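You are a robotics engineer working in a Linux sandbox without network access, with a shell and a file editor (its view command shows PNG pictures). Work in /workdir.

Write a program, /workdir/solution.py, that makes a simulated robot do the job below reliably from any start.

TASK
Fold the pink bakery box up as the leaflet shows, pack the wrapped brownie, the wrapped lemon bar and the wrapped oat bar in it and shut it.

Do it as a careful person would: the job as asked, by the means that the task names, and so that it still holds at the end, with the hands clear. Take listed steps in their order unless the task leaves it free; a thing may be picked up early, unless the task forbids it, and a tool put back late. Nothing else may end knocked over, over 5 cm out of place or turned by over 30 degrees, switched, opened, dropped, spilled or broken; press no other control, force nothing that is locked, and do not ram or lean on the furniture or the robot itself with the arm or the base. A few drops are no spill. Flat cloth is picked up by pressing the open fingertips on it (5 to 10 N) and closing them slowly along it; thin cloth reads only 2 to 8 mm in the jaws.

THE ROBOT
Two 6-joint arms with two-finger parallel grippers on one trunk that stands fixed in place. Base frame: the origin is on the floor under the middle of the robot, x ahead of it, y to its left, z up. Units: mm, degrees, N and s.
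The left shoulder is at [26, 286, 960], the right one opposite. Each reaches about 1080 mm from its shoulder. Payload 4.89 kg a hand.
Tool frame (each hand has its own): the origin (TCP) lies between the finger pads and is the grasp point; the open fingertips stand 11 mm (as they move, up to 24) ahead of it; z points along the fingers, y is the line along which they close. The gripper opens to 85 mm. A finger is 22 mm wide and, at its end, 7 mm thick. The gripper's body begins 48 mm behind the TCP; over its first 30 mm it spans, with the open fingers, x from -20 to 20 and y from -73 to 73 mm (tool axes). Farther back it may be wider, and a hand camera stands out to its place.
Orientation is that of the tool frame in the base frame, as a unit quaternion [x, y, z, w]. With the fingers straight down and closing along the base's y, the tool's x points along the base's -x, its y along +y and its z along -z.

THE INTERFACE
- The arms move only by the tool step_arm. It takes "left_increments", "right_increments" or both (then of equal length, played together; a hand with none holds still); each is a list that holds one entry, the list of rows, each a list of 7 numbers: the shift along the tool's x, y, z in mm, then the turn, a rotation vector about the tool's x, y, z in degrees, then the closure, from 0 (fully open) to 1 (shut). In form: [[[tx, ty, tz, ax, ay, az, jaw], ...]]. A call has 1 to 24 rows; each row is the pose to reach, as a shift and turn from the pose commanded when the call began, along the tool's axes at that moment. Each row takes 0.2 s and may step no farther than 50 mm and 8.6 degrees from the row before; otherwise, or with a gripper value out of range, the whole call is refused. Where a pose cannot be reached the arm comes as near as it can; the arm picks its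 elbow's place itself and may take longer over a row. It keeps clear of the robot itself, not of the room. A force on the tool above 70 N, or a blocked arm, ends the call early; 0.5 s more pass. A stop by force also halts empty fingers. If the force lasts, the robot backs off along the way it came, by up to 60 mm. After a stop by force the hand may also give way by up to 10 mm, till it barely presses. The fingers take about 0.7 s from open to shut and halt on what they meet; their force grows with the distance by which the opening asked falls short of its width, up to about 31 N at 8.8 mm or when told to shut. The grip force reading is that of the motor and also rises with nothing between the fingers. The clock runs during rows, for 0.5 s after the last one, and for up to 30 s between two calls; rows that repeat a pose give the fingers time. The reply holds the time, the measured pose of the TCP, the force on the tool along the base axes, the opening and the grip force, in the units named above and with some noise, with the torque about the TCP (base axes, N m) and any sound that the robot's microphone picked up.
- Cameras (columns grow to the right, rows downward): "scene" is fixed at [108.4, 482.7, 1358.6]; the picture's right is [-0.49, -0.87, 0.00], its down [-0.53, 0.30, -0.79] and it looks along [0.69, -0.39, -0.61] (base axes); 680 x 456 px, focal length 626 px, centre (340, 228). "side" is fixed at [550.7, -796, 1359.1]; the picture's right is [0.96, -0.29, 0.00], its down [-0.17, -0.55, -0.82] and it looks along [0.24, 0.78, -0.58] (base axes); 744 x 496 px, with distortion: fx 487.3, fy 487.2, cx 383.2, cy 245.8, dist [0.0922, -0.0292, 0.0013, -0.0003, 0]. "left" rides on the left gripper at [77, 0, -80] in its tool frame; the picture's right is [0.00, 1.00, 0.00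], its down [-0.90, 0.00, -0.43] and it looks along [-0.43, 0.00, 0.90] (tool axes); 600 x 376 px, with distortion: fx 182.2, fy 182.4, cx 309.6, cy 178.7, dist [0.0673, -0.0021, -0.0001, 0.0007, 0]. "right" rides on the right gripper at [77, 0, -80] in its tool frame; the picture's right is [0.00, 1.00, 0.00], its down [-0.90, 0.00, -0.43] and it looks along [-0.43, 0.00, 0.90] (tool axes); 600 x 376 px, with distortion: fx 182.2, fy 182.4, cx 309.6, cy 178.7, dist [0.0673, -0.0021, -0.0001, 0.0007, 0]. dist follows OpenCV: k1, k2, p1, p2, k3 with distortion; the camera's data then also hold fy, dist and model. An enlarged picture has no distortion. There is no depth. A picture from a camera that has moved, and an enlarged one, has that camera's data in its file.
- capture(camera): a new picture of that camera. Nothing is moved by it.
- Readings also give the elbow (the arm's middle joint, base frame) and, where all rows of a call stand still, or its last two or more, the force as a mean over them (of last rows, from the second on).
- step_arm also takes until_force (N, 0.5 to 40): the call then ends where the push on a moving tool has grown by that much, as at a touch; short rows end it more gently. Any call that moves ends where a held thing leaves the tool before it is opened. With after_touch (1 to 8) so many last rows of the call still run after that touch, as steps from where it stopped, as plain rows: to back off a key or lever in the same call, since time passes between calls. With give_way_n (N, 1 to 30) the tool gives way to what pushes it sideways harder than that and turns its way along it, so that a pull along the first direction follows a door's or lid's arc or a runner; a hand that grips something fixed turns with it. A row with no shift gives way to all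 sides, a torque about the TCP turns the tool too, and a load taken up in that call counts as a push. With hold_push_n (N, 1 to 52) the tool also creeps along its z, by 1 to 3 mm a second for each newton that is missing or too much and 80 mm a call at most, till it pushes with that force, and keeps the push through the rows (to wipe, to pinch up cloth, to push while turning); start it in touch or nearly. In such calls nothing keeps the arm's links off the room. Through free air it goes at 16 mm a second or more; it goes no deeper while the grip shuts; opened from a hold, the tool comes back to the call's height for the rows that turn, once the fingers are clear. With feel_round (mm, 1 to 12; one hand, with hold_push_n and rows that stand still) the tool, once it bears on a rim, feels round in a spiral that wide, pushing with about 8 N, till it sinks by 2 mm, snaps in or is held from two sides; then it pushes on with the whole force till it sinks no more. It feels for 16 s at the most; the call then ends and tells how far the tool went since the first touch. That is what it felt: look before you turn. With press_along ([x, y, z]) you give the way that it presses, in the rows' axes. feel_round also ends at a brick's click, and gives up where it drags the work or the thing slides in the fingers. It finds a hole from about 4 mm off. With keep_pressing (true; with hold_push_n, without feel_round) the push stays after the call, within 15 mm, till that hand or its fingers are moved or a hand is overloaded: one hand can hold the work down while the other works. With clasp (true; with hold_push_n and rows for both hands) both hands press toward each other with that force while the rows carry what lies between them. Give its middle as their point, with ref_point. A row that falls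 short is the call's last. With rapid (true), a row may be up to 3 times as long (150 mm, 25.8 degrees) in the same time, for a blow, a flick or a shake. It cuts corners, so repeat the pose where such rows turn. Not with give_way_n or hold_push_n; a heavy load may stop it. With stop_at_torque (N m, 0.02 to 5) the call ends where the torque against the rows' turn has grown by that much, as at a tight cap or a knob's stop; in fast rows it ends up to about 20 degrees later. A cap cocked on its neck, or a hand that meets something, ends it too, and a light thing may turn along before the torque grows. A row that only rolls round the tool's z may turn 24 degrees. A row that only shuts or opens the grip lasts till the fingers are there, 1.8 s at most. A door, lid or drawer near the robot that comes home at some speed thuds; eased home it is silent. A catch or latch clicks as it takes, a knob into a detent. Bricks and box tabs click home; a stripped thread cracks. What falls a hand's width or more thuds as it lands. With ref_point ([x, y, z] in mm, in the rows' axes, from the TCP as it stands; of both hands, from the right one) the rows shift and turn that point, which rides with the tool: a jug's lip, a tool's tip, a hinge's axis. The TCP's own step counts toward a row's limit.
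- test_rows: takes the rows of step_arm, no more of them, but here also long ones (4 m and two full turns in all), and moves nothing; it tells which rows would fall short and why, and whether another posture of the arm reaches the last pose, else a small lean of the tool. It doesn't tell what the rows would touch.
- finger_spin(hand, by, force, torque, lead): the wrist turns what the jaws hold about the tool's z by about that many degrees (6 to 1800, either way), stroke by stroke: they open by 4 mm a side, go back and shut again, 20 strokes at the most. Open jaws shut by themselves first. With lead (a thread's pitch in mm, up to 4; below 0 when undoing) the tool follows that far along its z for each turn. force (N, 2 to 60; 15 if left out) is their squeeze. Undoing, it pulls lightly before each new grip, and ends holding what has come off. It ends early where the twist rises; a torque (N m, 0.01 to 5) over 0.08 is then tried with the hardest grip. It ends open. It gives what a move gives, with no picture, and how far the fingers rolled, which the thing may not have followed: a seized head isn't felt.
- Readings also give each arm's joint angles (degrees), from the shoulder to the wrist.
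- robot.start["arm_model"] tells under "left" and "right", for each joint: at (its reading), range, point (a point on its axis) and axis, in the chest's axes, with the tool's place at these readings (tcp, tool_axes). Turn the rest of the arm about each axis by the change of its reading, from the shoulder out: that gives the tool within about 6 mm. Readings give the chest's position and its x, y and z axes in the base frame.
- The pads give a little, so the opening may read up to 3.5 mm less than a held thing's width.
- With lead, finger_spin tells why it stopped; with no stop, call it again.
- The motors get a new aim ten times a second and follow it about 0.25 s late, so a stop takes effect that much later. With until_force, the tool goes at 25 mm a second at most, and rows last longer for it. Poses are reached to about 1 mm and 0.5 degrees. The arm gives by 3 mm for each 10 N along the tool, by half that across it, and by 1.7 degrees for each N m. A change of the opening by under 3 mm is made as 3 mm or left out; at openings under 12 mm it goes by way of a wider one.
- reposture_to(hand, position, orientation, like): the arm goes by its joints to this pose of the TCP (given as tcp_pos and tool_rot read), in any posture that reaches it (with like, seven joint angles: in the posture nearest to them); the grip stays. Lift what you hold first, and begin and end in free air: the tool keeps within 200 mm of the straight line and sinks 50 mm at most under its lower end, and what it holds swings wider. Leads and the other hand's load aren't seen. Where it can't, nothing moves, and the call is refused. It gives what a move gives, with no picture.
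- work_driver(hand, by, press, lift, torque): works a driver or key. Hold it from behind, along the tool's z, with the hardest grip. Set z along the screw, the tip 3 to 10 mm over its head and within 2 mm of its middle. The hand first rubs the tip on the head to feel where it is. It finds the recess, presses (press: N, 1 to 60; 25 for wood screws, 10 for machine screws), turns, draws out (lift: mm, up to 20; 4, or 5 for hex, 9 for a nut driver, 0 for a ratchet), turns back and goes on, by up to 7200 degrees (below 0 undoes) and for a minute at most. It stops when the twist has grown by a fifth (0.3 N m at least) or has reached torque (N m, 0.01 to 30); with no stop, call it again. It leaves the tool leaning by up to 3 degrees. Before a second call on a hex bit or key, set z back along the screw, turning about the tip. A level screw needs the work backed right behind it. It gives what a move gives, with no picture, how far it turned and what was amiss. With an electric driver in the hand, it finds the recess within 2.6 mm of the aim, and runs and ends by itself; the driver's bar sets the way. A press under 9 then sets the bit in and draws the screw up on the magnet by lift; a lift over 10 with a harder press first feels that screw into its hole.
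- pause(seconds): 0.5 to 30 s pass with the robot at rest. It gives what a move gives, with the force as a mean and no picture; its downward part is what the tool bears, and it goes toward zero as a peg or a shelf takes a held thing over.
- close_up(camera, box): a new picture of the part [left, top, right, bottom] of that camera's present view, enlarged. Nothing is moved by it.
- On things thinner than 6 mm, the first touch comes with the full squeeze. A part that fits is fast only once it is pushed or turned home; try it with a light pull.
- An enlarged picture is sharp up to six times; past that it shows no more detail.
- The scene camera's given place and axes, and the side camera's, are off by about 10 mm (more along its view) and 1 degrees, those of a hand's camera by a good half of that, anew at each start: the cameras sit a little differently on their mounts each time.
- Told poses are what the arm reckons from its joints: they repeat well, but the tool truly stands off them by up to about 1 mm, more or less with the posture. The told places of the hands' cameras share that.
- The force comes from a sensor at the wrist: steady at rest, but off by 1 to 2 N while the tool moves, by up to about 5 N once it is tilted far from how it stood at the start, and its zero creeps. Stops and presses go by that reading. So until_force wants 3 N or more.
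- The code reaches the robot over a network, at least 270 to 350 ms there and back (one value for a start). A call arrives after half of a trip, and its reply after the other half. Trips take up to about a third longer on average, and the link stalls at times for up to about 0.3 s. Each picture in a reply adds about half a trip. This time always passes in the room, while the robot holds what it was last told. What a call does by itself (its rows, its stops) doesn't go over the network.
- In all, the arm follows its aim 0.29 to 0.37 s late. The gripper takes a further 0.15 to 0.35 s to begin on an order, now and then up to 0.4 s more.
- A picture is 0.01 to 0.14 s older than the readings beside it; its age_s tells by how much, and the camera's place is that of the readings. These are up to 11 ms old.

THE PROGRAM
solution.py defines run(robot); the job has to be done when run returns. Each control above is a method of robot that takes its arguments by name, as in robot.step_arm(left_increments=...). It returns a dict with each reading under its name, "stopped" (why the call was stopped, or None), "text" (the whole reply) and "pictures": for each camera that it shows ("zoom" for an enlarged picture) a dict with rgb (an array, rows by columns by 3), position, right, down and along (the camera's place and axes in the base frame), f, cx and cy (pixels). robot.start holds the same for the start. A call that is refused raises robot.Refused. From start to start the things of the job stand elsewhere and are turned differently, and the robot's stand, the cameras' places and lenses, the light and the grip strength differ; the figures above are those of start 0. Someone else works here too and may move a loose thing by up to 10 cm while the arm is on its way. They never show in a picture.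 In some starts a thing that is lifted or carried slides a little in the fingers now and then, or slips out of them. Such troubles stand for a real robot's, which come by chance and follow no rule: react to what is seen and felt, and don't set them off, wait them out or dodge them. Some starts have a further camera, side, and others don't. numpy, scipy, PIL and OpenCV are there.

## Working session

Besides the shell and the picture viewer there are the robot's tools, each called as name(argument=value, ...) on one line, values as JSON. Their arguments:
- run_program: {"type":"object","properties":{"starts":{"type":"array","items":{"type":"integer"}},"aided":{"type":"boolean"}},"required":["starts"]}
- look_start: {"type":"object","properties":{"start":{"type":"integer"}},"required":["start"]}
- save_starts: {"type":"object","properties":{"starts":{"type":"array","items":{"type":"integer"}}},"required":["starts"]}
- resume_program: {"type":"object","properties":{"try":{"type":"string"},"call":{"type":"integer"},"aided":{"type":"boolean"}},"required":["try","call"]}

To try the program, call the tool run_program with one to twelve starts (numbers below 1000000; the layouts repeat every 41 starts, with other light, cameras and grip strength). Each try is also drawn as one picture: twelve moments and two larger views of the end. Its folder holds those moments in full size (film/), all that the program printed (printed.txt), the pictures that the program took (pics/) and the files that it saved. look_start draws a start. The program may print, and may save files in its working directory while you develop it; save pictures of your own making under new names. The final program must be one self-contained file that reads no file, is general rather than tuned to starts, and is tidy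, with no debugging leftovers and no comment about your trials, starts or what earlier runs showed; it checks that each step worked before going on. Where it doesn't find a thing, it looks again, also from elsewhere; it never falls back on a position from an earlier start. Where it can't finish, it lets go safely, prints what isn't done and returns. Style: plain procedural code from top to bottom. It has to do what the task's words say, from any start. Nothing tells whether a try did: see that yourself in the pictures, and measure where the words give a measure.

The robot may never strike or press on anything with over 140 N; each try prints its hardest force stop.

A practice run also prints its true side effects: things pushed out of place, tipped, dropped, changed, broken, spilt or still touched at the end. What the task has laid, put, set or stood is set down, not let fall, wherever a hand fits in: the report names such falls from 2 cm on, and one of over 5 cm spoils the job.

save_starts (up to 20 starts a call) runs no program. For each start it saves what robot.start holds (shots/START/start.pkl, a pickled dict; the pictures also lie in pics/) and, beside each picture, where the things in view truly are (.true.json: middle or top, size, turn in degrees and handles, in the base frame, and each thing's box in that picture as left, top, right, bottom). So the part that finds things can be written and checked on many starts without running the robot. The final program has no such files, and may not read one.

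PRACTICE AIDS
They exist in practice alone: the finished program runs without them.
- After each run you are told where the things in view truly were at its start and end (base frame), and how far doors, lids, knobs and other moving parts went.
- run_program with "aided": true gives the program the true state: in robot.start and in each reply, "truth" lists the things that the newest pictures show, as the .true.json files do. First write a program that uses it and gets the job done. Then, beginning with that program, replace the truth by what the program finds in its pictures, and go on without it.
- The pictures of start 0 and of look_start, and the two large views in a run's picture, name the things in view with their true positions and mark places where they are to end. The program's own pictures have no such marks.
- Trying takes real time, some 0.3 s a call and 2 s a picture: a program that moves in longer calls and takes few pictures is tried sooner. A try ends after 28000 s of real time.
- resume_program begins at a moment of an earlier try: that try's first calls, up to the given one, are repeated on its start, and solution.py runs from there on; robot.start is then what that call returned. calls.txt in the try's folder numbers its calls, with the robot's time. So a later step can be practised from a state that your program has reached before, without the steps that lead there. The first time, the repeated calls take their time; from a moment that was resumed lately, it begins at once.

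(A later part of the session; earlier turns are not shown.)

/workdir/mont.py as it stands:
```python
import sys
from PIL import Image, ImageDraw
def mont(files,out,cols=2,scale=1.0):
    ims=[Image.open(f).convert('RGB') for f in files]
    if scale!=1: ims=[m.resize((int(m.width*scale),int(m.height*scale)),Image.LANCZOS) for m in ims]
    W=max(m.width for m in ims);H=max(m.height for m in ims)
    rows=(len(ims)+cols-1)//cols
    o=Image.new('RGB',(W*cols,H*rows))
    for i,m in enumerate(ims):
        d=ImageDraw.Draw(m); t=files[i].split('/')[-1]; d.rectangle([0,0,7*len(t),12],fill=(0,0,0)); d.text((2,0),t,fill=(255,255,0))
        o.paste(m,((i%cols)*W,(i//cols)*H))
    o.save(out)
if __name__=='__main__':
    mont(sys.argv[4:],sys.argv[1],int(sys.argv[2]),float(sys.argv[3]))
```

View /workdir/pics/flat.png

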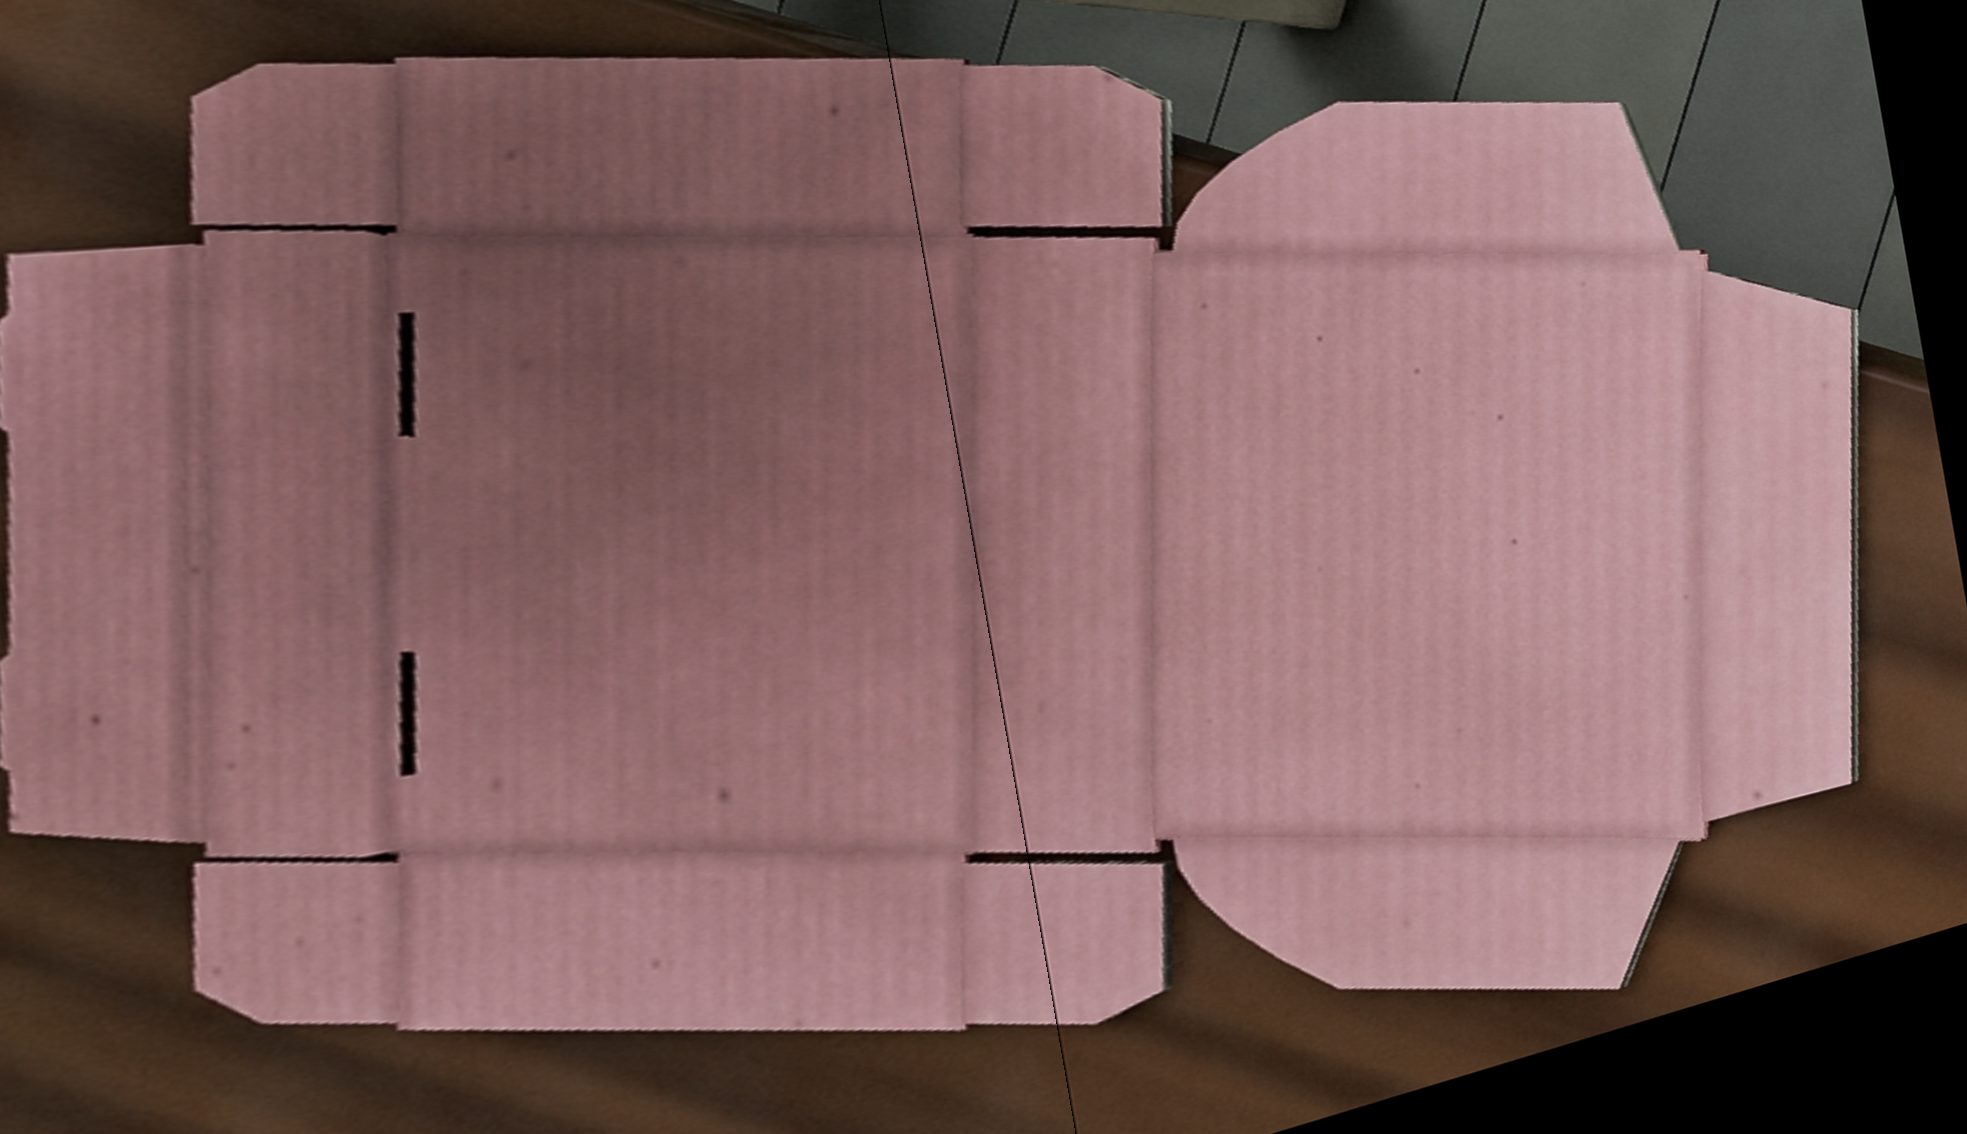

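```bash
cd /workdir; ls; ls dev runs; cat dev/lib.py; cat dev/kin.py; cat mk.sh last.sh
```

```text
__pycache__
dev
geo.py
last.sh
mk.sh
mont.py
off.py
outl.py
pics
rect.py
runs
shots
solution.py
start0
dev:
e1.py
e2.py
e3.py
e4.py
e5.py
e6.py
kin.py
lib.py

runs:
003_start6
004_start14
005_start14
006_start14
007_start14
008_start14
009_start14
010_start14
011_start14
012_start14
import time
import numpy as np
import cv2
from PIL import Image
from scipy.spatial.transform import Rotation as Rot

HANDS=('left','right')
S={}
def V(*a): return np.array(a,float)
def unit(v): v=np.asarray(v,float); return v/np.linalg.norm(v)
def rot(axis,deg): return Rot.from_rotvec(unit(axis)*np.radians(deg)).as_matrix()
X,Y,Z=V(1,0,0),V(0,1,0),V(0,0,1)
def frame(z,x):
    z=unit(z); x=unit(np.asarray(x,float)-z*np.dot(x,z)); return np.column_stack([x,np.cross(z,x),z])
def meas(h,r=None):
    r=r or S['last']
    return np.array(r[h+'_tcp_pos'],float),Rot.from_quat(r[h+'_tool_rot']).as_matrix()
def force(h): return np.array(S['last'][h+'_contact_force'],float)
def init(robot):
    S['robot']=robot; S['last']=dict(robot.start); S['n']=0
    S['truth']={}; S['model']=robot.start.get('arm_model'); S['chest']=np.array(robot.start['chest position'])
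    note(robot.start)
    for h in HANDS:
        p,R=meas(h); S[h]=[p,R,float(np.clip(1-robot.start[h+'_finger_gap']/85.,0,1))]
        if S[h][2]>0.97: S[h][2]=1.0
def note(r):
    S['last'].update({k:v for k,v in r.items() if k!='pictures'})
    for t in r.get('truth') or []: S['truth'][t['name'].replace('pink bakery box ','')]=dict(t,t=S['last']['time'])
def sync(h):
    S[h][0],S[h][1]=meas(h)
def interp(a,b,t):
    rv=Rot.from_matrix(a[1].T@b[1]).as_rotvec()
    return [a[0]+(b[0]-a[0])*t,a[1]@Rot.from_rotvec(rv*t).as_matrix(),a[2]+(b[2]-a[2])*t]
def ang(Ra,Rb): return np.degrees(np.linalg.norm(Rot.from_matrix(Ra.T@Rb).as_rotvec()))
def dense(paths,mm,deg):
    cur={h:S[h] for h in paths}; out={h:[] for h in paths}
    for i in range(max(len(p) for p in paths.values())):
        nxt={}
        for h,p in paths.items():
            w=p[min(i,len(p)-1)]
            nxt[h]=[cur[h][k] if w[k] is None else w[k] for k in range(3)]
        n=max(max(np.linalg.norm(nxt[h][0]-cur[h][0])/mm,ang(nxt[h][1],cur[h][1])/deg) for h in paths)
        n=max(1,int(np.ceil(n-1e-6)))
        for h in paths:
            for k in range(1,n+1):
                q=interp(cur[h],nxt[h],k/n); q[2]=nxt[h][2]; out[h].append(q)
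        cur=nxt
    return out
def rows_of(h,poses):
    p0,R0,_=S[h]
    return [[float(v) for v in np.r_[R0.T@(p-p0),np.degrees(Rot.from_matrix(R0.T@R).as_rotvec()),j]] for p,R,j in poses]
def go(mm=40,deg=8,left=None,right=None,quiet=False,**kw):
    paths={h:p for h,p in (('left',left),('right',right)) if p}
    d=dense(paths,mm,deg); n=len(next(iter(d.values())))
    for i in range(0,n,24):
        args={h+'_increments':[rows_of(h,d[h][i:i+24])] for h in d}
        r=S['robot'].step_arm(**args,**kw); note(r); S['reply']=r
        for h in d: S[h]=list(d[h][i:i+24][-1])
        if not quiet: report(d,r)
        short='out of reach' in r['text'] or 'approached' in r['text']
        if r['stopped'] or short or 'hold_push_n' in kw or 'give_way_n' in kw:
            for h in d: sync(h)
        if short: raise RuntimeError('short: '+extra(r))
        if r['stopped'] and 'passed its limit' in r['text']: raise RuntimeError('force: '+extra(r))
        if r['stopped']: return r['stopped']
    return None
def extra(r):
    return ' | '.join(l[:110] for l in r['text'].split('\n') if not l.startswith(('time','left_','right_','chest','left joints','right joints')))
def report(hs,r):
    s=f"[{S['robot']._n} t={r['time']:.1f}]"
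    for h in hs:
        p,R=meas(h)
        s+=f" {h[0].upper()} p={np.round(p,1).tolist()} e={np.round(p-S[h][0],1).tolist()}/{ang(R,S[h][1]):.1f} F={r[h+'_contact_force']} g={r[h+'_finger_gap']}"
    print(s,extra(r),angles() if S['truth'] else '')
def snap(name,cam='scene',at=None,size=350):
    rb=S['robot']
    if at is None:
        r=rb.capture(camera=cam); p=r['pictures'][cam]
    else:
        c=rb.start.get('pictures',{}).get(cam) or S.setdefault('cams',{}).get(cam)
        if c is None: r=rb.capture(camera=cam); note(r); c=S['cams'][cam]=r['pictures'][cam]
        d=np.asarray(at)-c['position']; z=d@c['along']
        u=c['cx']+c['f']*(d@c['right'])/z; v=c['cy']+c['f']*(d@c['down'])/z; w=size/2*c['f']/z
        H,W=c['rgb'].shape[:2]
        r=rb.close_up(camera=cam,box=[int(max(0,u-w)),int(max(0,v-w*.67)),int(min(W,u+w)),int(min(H,v+w*.67))]); p=r['pictures']['zoom']
    note(r); S['n']+=1
    Image.fromarray(p['rgb']).save(f"s{S['n']:02d}_{name}.png")
    return p
def angles():
    return {k:t['now'] for k,t in S['truth'].items() if 'now' in t and abs(t['now'])>0.4}
def true_box():
    b=S['truth']['pink bakery box']; c=np.array(b['centre'],float); c[2]=740
    a=b['yaw']
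    if 'lid' in S['truth'] and abs(S['truth']['lid']['pivot'][2]-741)<2 and S['truth']['lid']['t']==b['t']:
        d=np.array(S['truth']['lid']['pivot'])-c; a=np.degrees(np.arctan2(d[1],d[0]))-90
    return c,rot(Z,a)

def tipoff(j):
    y=55.0-42.5*j
    return 11.3+np.sqrt(57.1**2-(y-18)**2)-np.sqrt(57.1**2-37**2)
def T(tip,R,j=1.0): return (np.asarray(tip,float)-R[:,2]*tipoff(j),R,j)
def tip(h): p,R=meas(h); return p+R[:,2]*tipoff(S[h][2])
def wait(s=0.5,hs=HANDS):
    r=S['robot'].pause(seconds=s); note(r); report(hs,r)
JOINTS=(0,1,3,4,5,6)
def fk(h,q):
    m=S['model'][h]; R=np.eye(3); t=np.zeros(3); pts=[]; axs=[]
    for k,i in enumerate(JOINTS):
        p=np.array(m['point'][i]); a=unit(m['axis'][i])
        pts.append(R@p+t+S['chest']); axs.append(R@a)
        Ri=rot(a,q[k]-m['at'][i])
        t=t+R@(p-Ri@p); R=R@Ri
    return R@np.array(m['tcp'])+t+S['chest'],R@np.array(m['tool_axes']).T,np.array(pts),np.array(axs)
def ik(h,p,R,q):
    q=np.array(q,float)
    for _ in range(60):
        pc,Rc,pts,axs=fk(h,q)
        e=np.r_[p-pc,200*Rot.from_matrix(R@Rc.T).as_rotvec()]
        if np.linalg.norm(e)<0.05: break
        J=np.vstack([np.cross(axs,pc-pts).T,200*axs.T])
        dq=np.degrees(np.linalg.solve(J.T@J+25*np.eye(6),J.T@e))
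        q+=dq*min(1,15/np.abs(dq).max())
    return q,np.linalg.norm(e)
def joints(h): return [S['last'][h+'_joint angles'][i] for i in JOINTS]
#!/bin/bash
cd /workdir; cat "$@" > solution.py; python3 -m py_compile solution.py
#!/bin/bash
# show last run
cd /workdir; d=$(ls -d runs/*/ | sort | tail -1); echo $d; cut -c1-${W:-330} $d/printed.txt | tail -${1:-60}; ls $d/s*.png >/dev/null 2>&1 && python3 mont.py pics/m.png ${2:-3} ${3:-0.85} $d/s[0-9]*.png
```

```bash
cd /workdir; cat dev/e6.py; cat off.py; cat rect.py; ls shots/14 shots/14/pics; cat shots/14/pics/*scene.true.json | head -c 6000
```

```text
def run(robot):
    init(robot); t0=time.time()
    print(robot.start.keys())
    snap('start','side',V(700,-126,760),400)
    c,B=true_box(); print(c)
    W=lambda u,v,z: c+B@V(u,v,z)
    p,R,_=S['left']
    go(left=[(p+Z*25,R,0)])
    Rl=B@frame(-Z,-X)
    go(left=[T(W(55,20,25),Rl,0),T(W(55,20,6),Rl,0)])
    go(left=[(None,None,0)]*5,hold_push_n=30,keep_pressing=True)
    def pose(a,r=40):
        lean=np.interp(a,[0,60,100,170],[45,45,45,20])
        R=B@rot(Y,-lean)@frame(-Z,-X)
        a=np.radians(a); n=V(-np.sin(a),0,-np.cos(a)); d=V(-np.cos(a),0,np.sin(a))
        q=V(-91.4,-10,1.5)+d*r+n*1.5
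        nw=B@n
        sup=max((-nw)@(R[:,0]*s*7) for s in (1,-1))+4*np.hypot(nw@R[:,0],nw@R[:,2])
        return T(W(*q)+nw*sup+R[:,2]*4,R,1)
    for amax in (130,150,172):
        lo=S['truth']['left side']['now']
        go(right=[pose(a) for a in np.arange(lo-10,amax+1,7)]+[pose(amax)]*2)
        if amax==172: snap('fold','side',W(-60,0,20),300)
        go(right=[pose(a) for a in np.arange(amax,amax-90,-12)])
        if amax==150:
            go(right=[pose(a) for a in np.arange(lo,amax+1,7)]+[pose(amax)]*2)
            wait(8,['right'])
            go(right=[pose(a) for a in np.arange(amax,amax-90,-12)])
    snap('end','side',W(-60,0,20),300)
    print(time.time()-t0)
import pickle
exec(open('/workdir/dev/lib.py').read()); exec(open('/workdir/dev/kin.py').read())
class Fake: pass
def load(s):
    f=Fake(); f.start=pickle.load(open(f'/workdir/shots/{s}/start.pkl','rb')); init(f); return f
import numpy as np, cv2, pickle, json, glob
from PIL import Image, ImageDraw
def project(p,P):
    d=P-np.asarray(p['position'])
    z=d@np.asarray(p['along']); x=d@np.asarray(p['right'])/z; y=d@np.asarray(p['down'])/z
    if p.get('dist') is not None:
        k1,k2,p1,p2,k3=p['dist']; r2=x*x+y*y
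        r2=np.minimum(r2,6)
        g=1+k1*r2+k2*r2*r2+k3*r2**3
        x,y=x*g+2*p1*x*y+p2*(r2+2*x*x),y*g+p1*(r2+2*y*y)+2*p2*x*y
    u=p['f']*x+p['cx']; v=p.get('fy',p['f'])*y+p['cy']
    u=np.where(z>1,u,-1e4)
    return np.stack([u,v],-1)
def top(p,x0=450,x1=1300,y0=-800,y1=800,z=741,res=2.0):
    xs=np.arange(x1,x0,-res); ys=np.arange(y1,y0,-res)
    X,Y=np.meshgrid(xs,ys,indexing='ij')
    uv=project(p,np.stack([X,Y,np.full_like(X,z)],-1)).astype(np.float32)-0.5
    return cv2.remap(p['rgb'],uv[...,0],uv[...,1],cv2.INTER_LINEAR)
def loadpic(f):
    p=json.load(open(f[:-4]+'.json')); p['rgb']=np.array(Image.open(f).convert('RGB'))
    for k in ['position','right','down','along']: p[k]=np.array(p[k],float)
    return p
if __name__=='__main__':
    for part in range(2):
        ims=[]
        for s in range(part*20,part*20+20):
            st=pickle.load(open(f'shots/{s}/start.pkl','rb'))
            m=Image.fromarray(top(st['pictures']['scene'],res=3.2)); d=ImageDraw.Draw(m); d.text((2,2),str(s),fill=(255,255,0))
            for x in range(500,1300,100): d.line([0,(1300-x)/3.2,8,(1300-x)/3.2],fill=(0,255,0))
            d.line([250,0,250,266],fill=(0,255,0))
            ims.append(np.array(m))
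        o=np.vstack([np.hstack(ims[i*4:i*4+4]) for i in range(5)])
        Image.fromarray(o).save(f'pics/tops{part}.png')
shots/14:
pics
start.pkl

shots/14/pics:
000_left.json
000_left.png
000_left.true.json
000_right.json
000_right.png
000_right.true.json
000_scene.json
000_scene.png
000_scene.true.json
000_side.json
000_side.png
000_side.true.json
{"time_s": 0.0, "things": [{"name": "pink bakery box", "centre": [758.0, -124.0, 741.0], "size": [183.0, 173.0, 3.0], "yaw": 4.0, "tilt": 0, "foot_top_z": [740.0, 743.0], "box": [291, 229, 370, 281]}, {"name": "wrapped brownie", "centre": [796.0, -482.0, 749.0], "size": [100.0, 40.0, 18.0], "yaw": -5.0, "tilt": 0, "foot_top_z": [740.0, 758.0], "box": [365, 326, 409, 349]}, {"name": "pink bakery box inside", "top": [758.0, -122.0, 743.0], "size": [156.0, 136.0], "yaw": 4.0}, {"name": "wrapped lemon bar", "centre": [932.0, -378.0, 749.0], "size": [100.0, 40.0, 18.0], "yaw": 97.0, "tilt": 0, "foot_top_z": [740.0, 758.0], "box": [404, 280, 438, 313]}, {"name": "wrapped oat bar", "centre": [790.0, 288.0, 749.0], "size": [100.0, 40.0, 18.0], "yaw": 134.0, "tilt": 0, "foot_top_z": [740.0, 758.0], "box": [297, 169, 316, 184]}, {"name": "pink bakery box left lid wing", "centre": [633.0, 92.0, 741.0], "handles": [[616.0, 103.0, 741.0]], "moves": "turns", "axis": [-0.08, 1.0, 0.0], "pivot": [654.0, 90.0, 741.0], "now": 0.0, "shut_open": [90.0, 0.0], "box": [255, 206, 282, 233]}, {"name": "pink bakery box lid", "centre": [741.0, 97.0, 741.0], "moves": "turns", "axis": [1.0, 0.08, 0.0], "pivot": [747.0, 15.0, 741.0], "now": 0.0, "shut_open": [90.0, 0.0], "box": [266, 192, 337, 232]}, {"name": "pink bakery box left back ear", "centre": [632.0, -21.0, 741.0], "handles": [[641.0, 2.0, 741.0]], "moves": "turns", "axis": [1.0, 0.08, 0.0], "pivot":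 [633.0, -50.0, 741.0], "now": 0.0, "shut_open": [90.0, 0.0], "box": [266, 234, 284, 249]}, {"name": "pink bakery box lid flap", "centre": [733.0, 200.0, 741.0], "handles": [[732.0, 215.0, 741.0]], "moves": "turns", "axis": [1.0, 0.08, 0.0], "pivot": [735.0, 178.0, 741.0], "now": 0.0, "shut_open": [90.0, 0.0], "box": [267, 186, 315, 204]}, {"name": "pink bakery box back wall", "centre": [749.0, -11.0, 741.0], "moves": "turns", "axis": [1.0, 0.08, 0.0], "pivot": [752.0, -38.0, 741.0], "now": -0.0, "shut_open": [90.0, 0.0], "box": [281, 219, 345, 242]}, {"name": "pink bakery box left front ear", "centre": [649.0, -245.0, 741.0], "handles": [[662.0, -267.0, 741.0]], "moves": "turns", "axis": [-1.0, -0.08, 0.0], "pivot": [646.0, -216.0, 741.0], "now": -0.0, "shut_open": [90.0, 0.0], "box": [290, 281, 314, 299]}, {"name": "pink bakery box right lid wing", "centre": [848.0, 108.0, 741.0], "handles": [[863.0, 122.0, 741.0]], "moves": "turns", "axis": [0.08, -1.0, 0.0], "pivot": [828.0, 103.0, 741.0], "now": 0.0, "shut_open": [90.0, 0.0], "box": [319, 193, 343, 218]}, {"name": "pink bakery box inner wall", "centre": [772.0, -296.0, 741.0], "handles": [[773.0, -314.0, 741.0]], "moves": "turns", "axis": [-1.0, -0.08, 0.0], "pivot": [770.0, -270.0, 741.0], "now": -0.0, "shut_open": [90.0, 0.0], "box": [317, 277, 385, 308]}, {"name": "pink bakery box left side", "centre": [640.0, -133.0, 741.0], "moves": "turns", "axis": [-0.08, 1.0, 0.0], "pivot": [667.0, -131.0, 741.0], "now": 0.0, "shut_open": [90.0, 0.0], "box": [270, 246, 307, 286]}, {"name": "pink bakery box wall top", "centre": [769.0, -267.0, 741.0], "moves": "turns", "axis": [-1.0, -0.08, 0.0], "pivot": [769.0, -263.0, 741.0], "now": -0.0, "shut_open": [90.0, 0.0], "box": [316, 275, 378, 295]}, {"name": "pink bakery box right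 back ear", "centre": [867.0, -3.0, 741.0], "handles": [[861.0, 20.0, 741.0]], "moves": "turns", "axis": [1.0, 0.08, 0.0], "pivot": [870.0, -32.0, 741.0], "now": 0.0, "shut_open": [90.0, 0.0], "box": [339, 215, 361, 229]}]}
```

View /workdir/pics/flat.png

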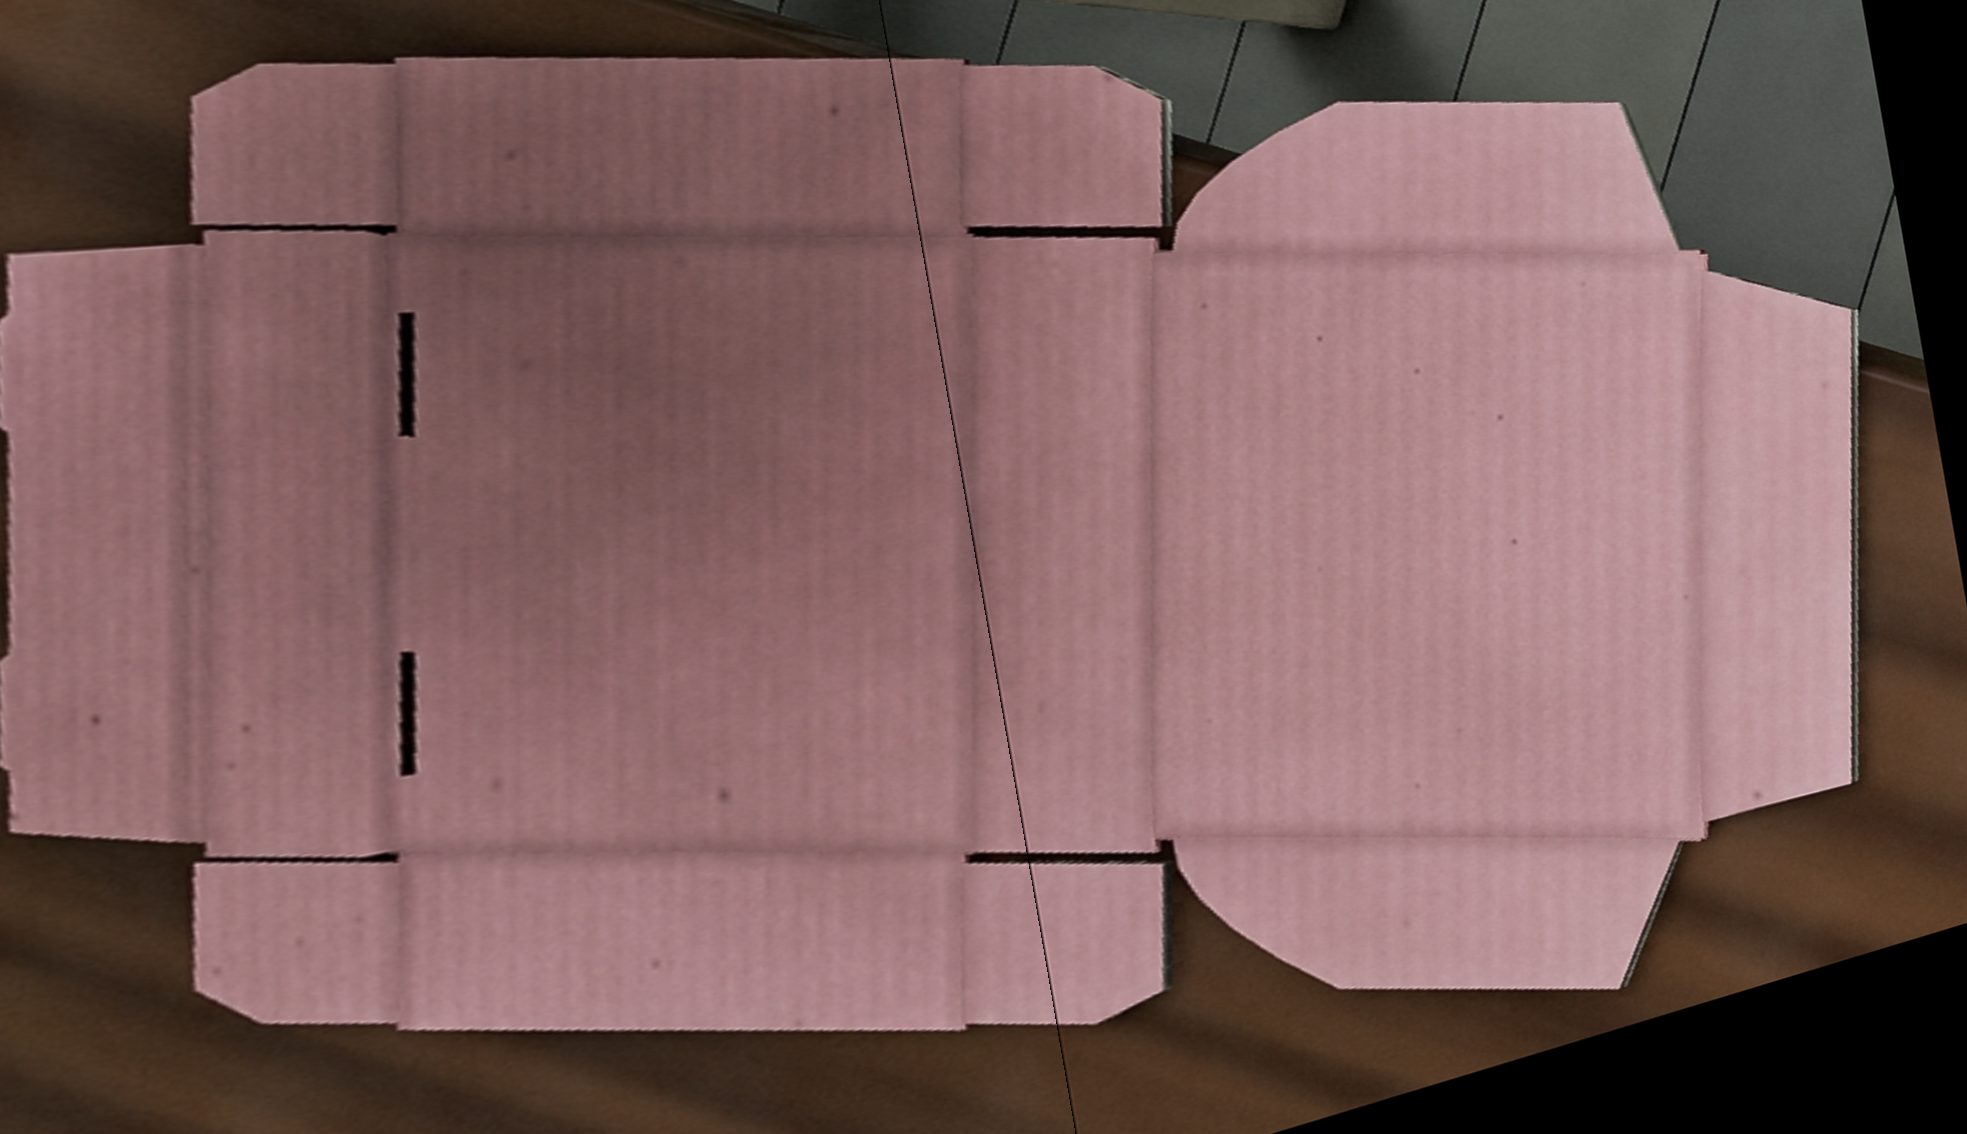

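View /workdir/start0/pics/000_side.png

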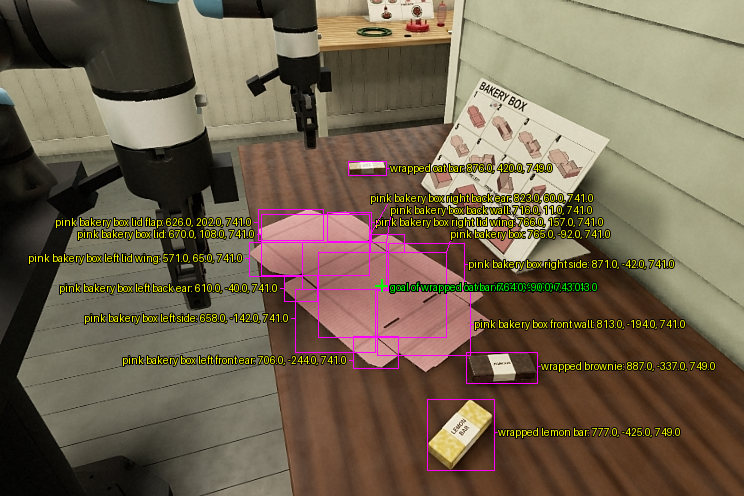

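```bash
cd /workdir; ls pics; ls runs/*/ | head -80; cat dev/e4.py | head -80
```

```text
flat.png
m.png
m2.png
scenes.png
tops0.png
tops1.png
runs/003_start6/:
calls.txt
film
film.png
pics
printed.txt
solution.py
z_a.png
z_b.png
z_c.png
z_d.png
z_e.png
z_f.png
z_g.png
z_h.png
z_i.png
z_j.png

runs/004_start14/:
calls.txt
film
film.png
pics
printed.txt
s01_grip.png
s02_grip.png
s03_grip.png
s04_grip.png
s05_touch.png
s06_touch.png
s07_touch.png
s08_top.png
s09_top.png
solution.py

runs/005_start14/:
calls.txt
film
film.png
pics
printed.txt
s01_hold.png
s02_lift.png
s03_rel.png
solution.py

runs/006_start14/:
calls.txt
film
film.png
pics
printed.txt
s01_hold.png
s02_lift.png
s03_rel.png
solution.py

runs/007_start14/:
calls.txt
film
film.png
pics
printed.txt
s01_hold.png
s02_lift.png
s03_rel.png
solution.py

runs/008_start14/:
calls.txt
film
film.png
pics
printed.txt
s01_hold.png
s02_lift.png
solution.py

runs/009_start14/:
calls.txt
def run(robot):
    init(robot); t0=time.time()
    c,B=true_box()
    W=lambda u,v,z: c+B@V(u,v,z)
    Rd=B@frame(-Z,-X)
    j=0.5
    def P(u,z,lean):
        R=B@rot(Y,-lean)@frame(-Z,-Y)
        inward=R[:,1]*np.sign(R[:,1]@B[:,0])
        return T(W(u,0,z)+inward*42.5*(1-j),R,j)
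    def where(lean):
        p,R=meas('right'); inward=R[:,1]*np.sign(R[:,1]@B[:,0])
        return B.T@(tip('right')-inward*42.5*(1-j)-c)
    go(left=[T(W(40,35,120),Rd,0)],right=[P(-152,120,15)],quiet=True)
    go(left=[T(W(40,35,8),Rd,0)],right=[P(-152,8,15)])
    go(left=[T(W(40,35,-5),Rd,0)],mm=4)
    go(right=[P(-152,-4,15)],mm=1.5,until_force=4)
    z0=where(15)[2]; print('z0',z0)
    snap('hold','side',W(-120,0,20),200)
    go(right=[P(-152,z0+0.3,15)])
    go(right=[P(-138,z0+0.3,15)],mm=1,until_force=4)
    e=where(15); print('edge',e)
    u0=e[0]
    for k in range(4):
        go(right=[P(u0+0.7*(k+1),z0+0.3,15)]*3)
        if force('right')[0]<-6: break
    u0+=0.7*(k+1)
    for a in (2,4,7,10,15,20,30,40):
        go(right=[P(u0+53.3*(1-np.cos(np.radians(a))),z0+0.3+53.3*np.sin(np.radians(a))*(1 if a<15 else 1-(a-15)/150),15)])
        if a>6 and S['truth']['left side']['now']<a/2: break
    snap('lift','side',W(-120,0,20),200)
    print(time.time()-t0)
```

```bash
cd /workdir; python3 mont.py pics/m.png 4 0.6 runs/003_start6/z_*.png; python3 -c "
from PIL import Image
import glob
for f in sorted(glob.glob('runs/003_start6/z_*.png')): print(f, Image.open(f).size)"; cat mont.py
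```

```text
runs/003_start6/z_a.png (680, 456)
runs/003_start6/z_b.png (680, 456)
runs/003_start6/z_c.png (680, 456)
runs/003_start6/z_d.png (680, 456)
runs/003_start6/z_e.png (680, 456)
runs/003_start6/z_f.png (680, 456)
runs/003_start6/z_g.png (680, 456)
runs/003_start6/z_h.png (680, 456)
runs/003_start6/z_i.png (680, 456)
runs/003_start6/z_j.png (680, 456)
import sys
from PIL import Image, ImageDraw
def mont(files,out,cols=2,scale=1.0):
    ims=[Image.open(f).convert('RGB') for f in files]
    if scale!=1: ims=[m.resize((int(m.width*scale),int(m.height*scale)),Image.LANCZOS) for m in ims]
    W=max(m.width for m in ims);H=max(m.height for m in ims)
    rows=(len(ims)+cols-1)//cols
    o=Image.new('RGB',(W*cols,H*rows))
    for i,m in enumerate(ims):
        d=ImageDraw.Draw(m); t=files[i].split('/')[-1]; d.rectangle([0,0,7*len(t),12],fill=(0,0,0)); d.text((2,0),t,fill=(255,255,0))
        o.paste(m,((i%cols)*W,(i//cols)*H))
    o.save(out)
if __name__=='__main__':
    mont(sys.argv[4:],sys.argv[1],int(sys.argv[2]),float(sys.argv[3]))
```

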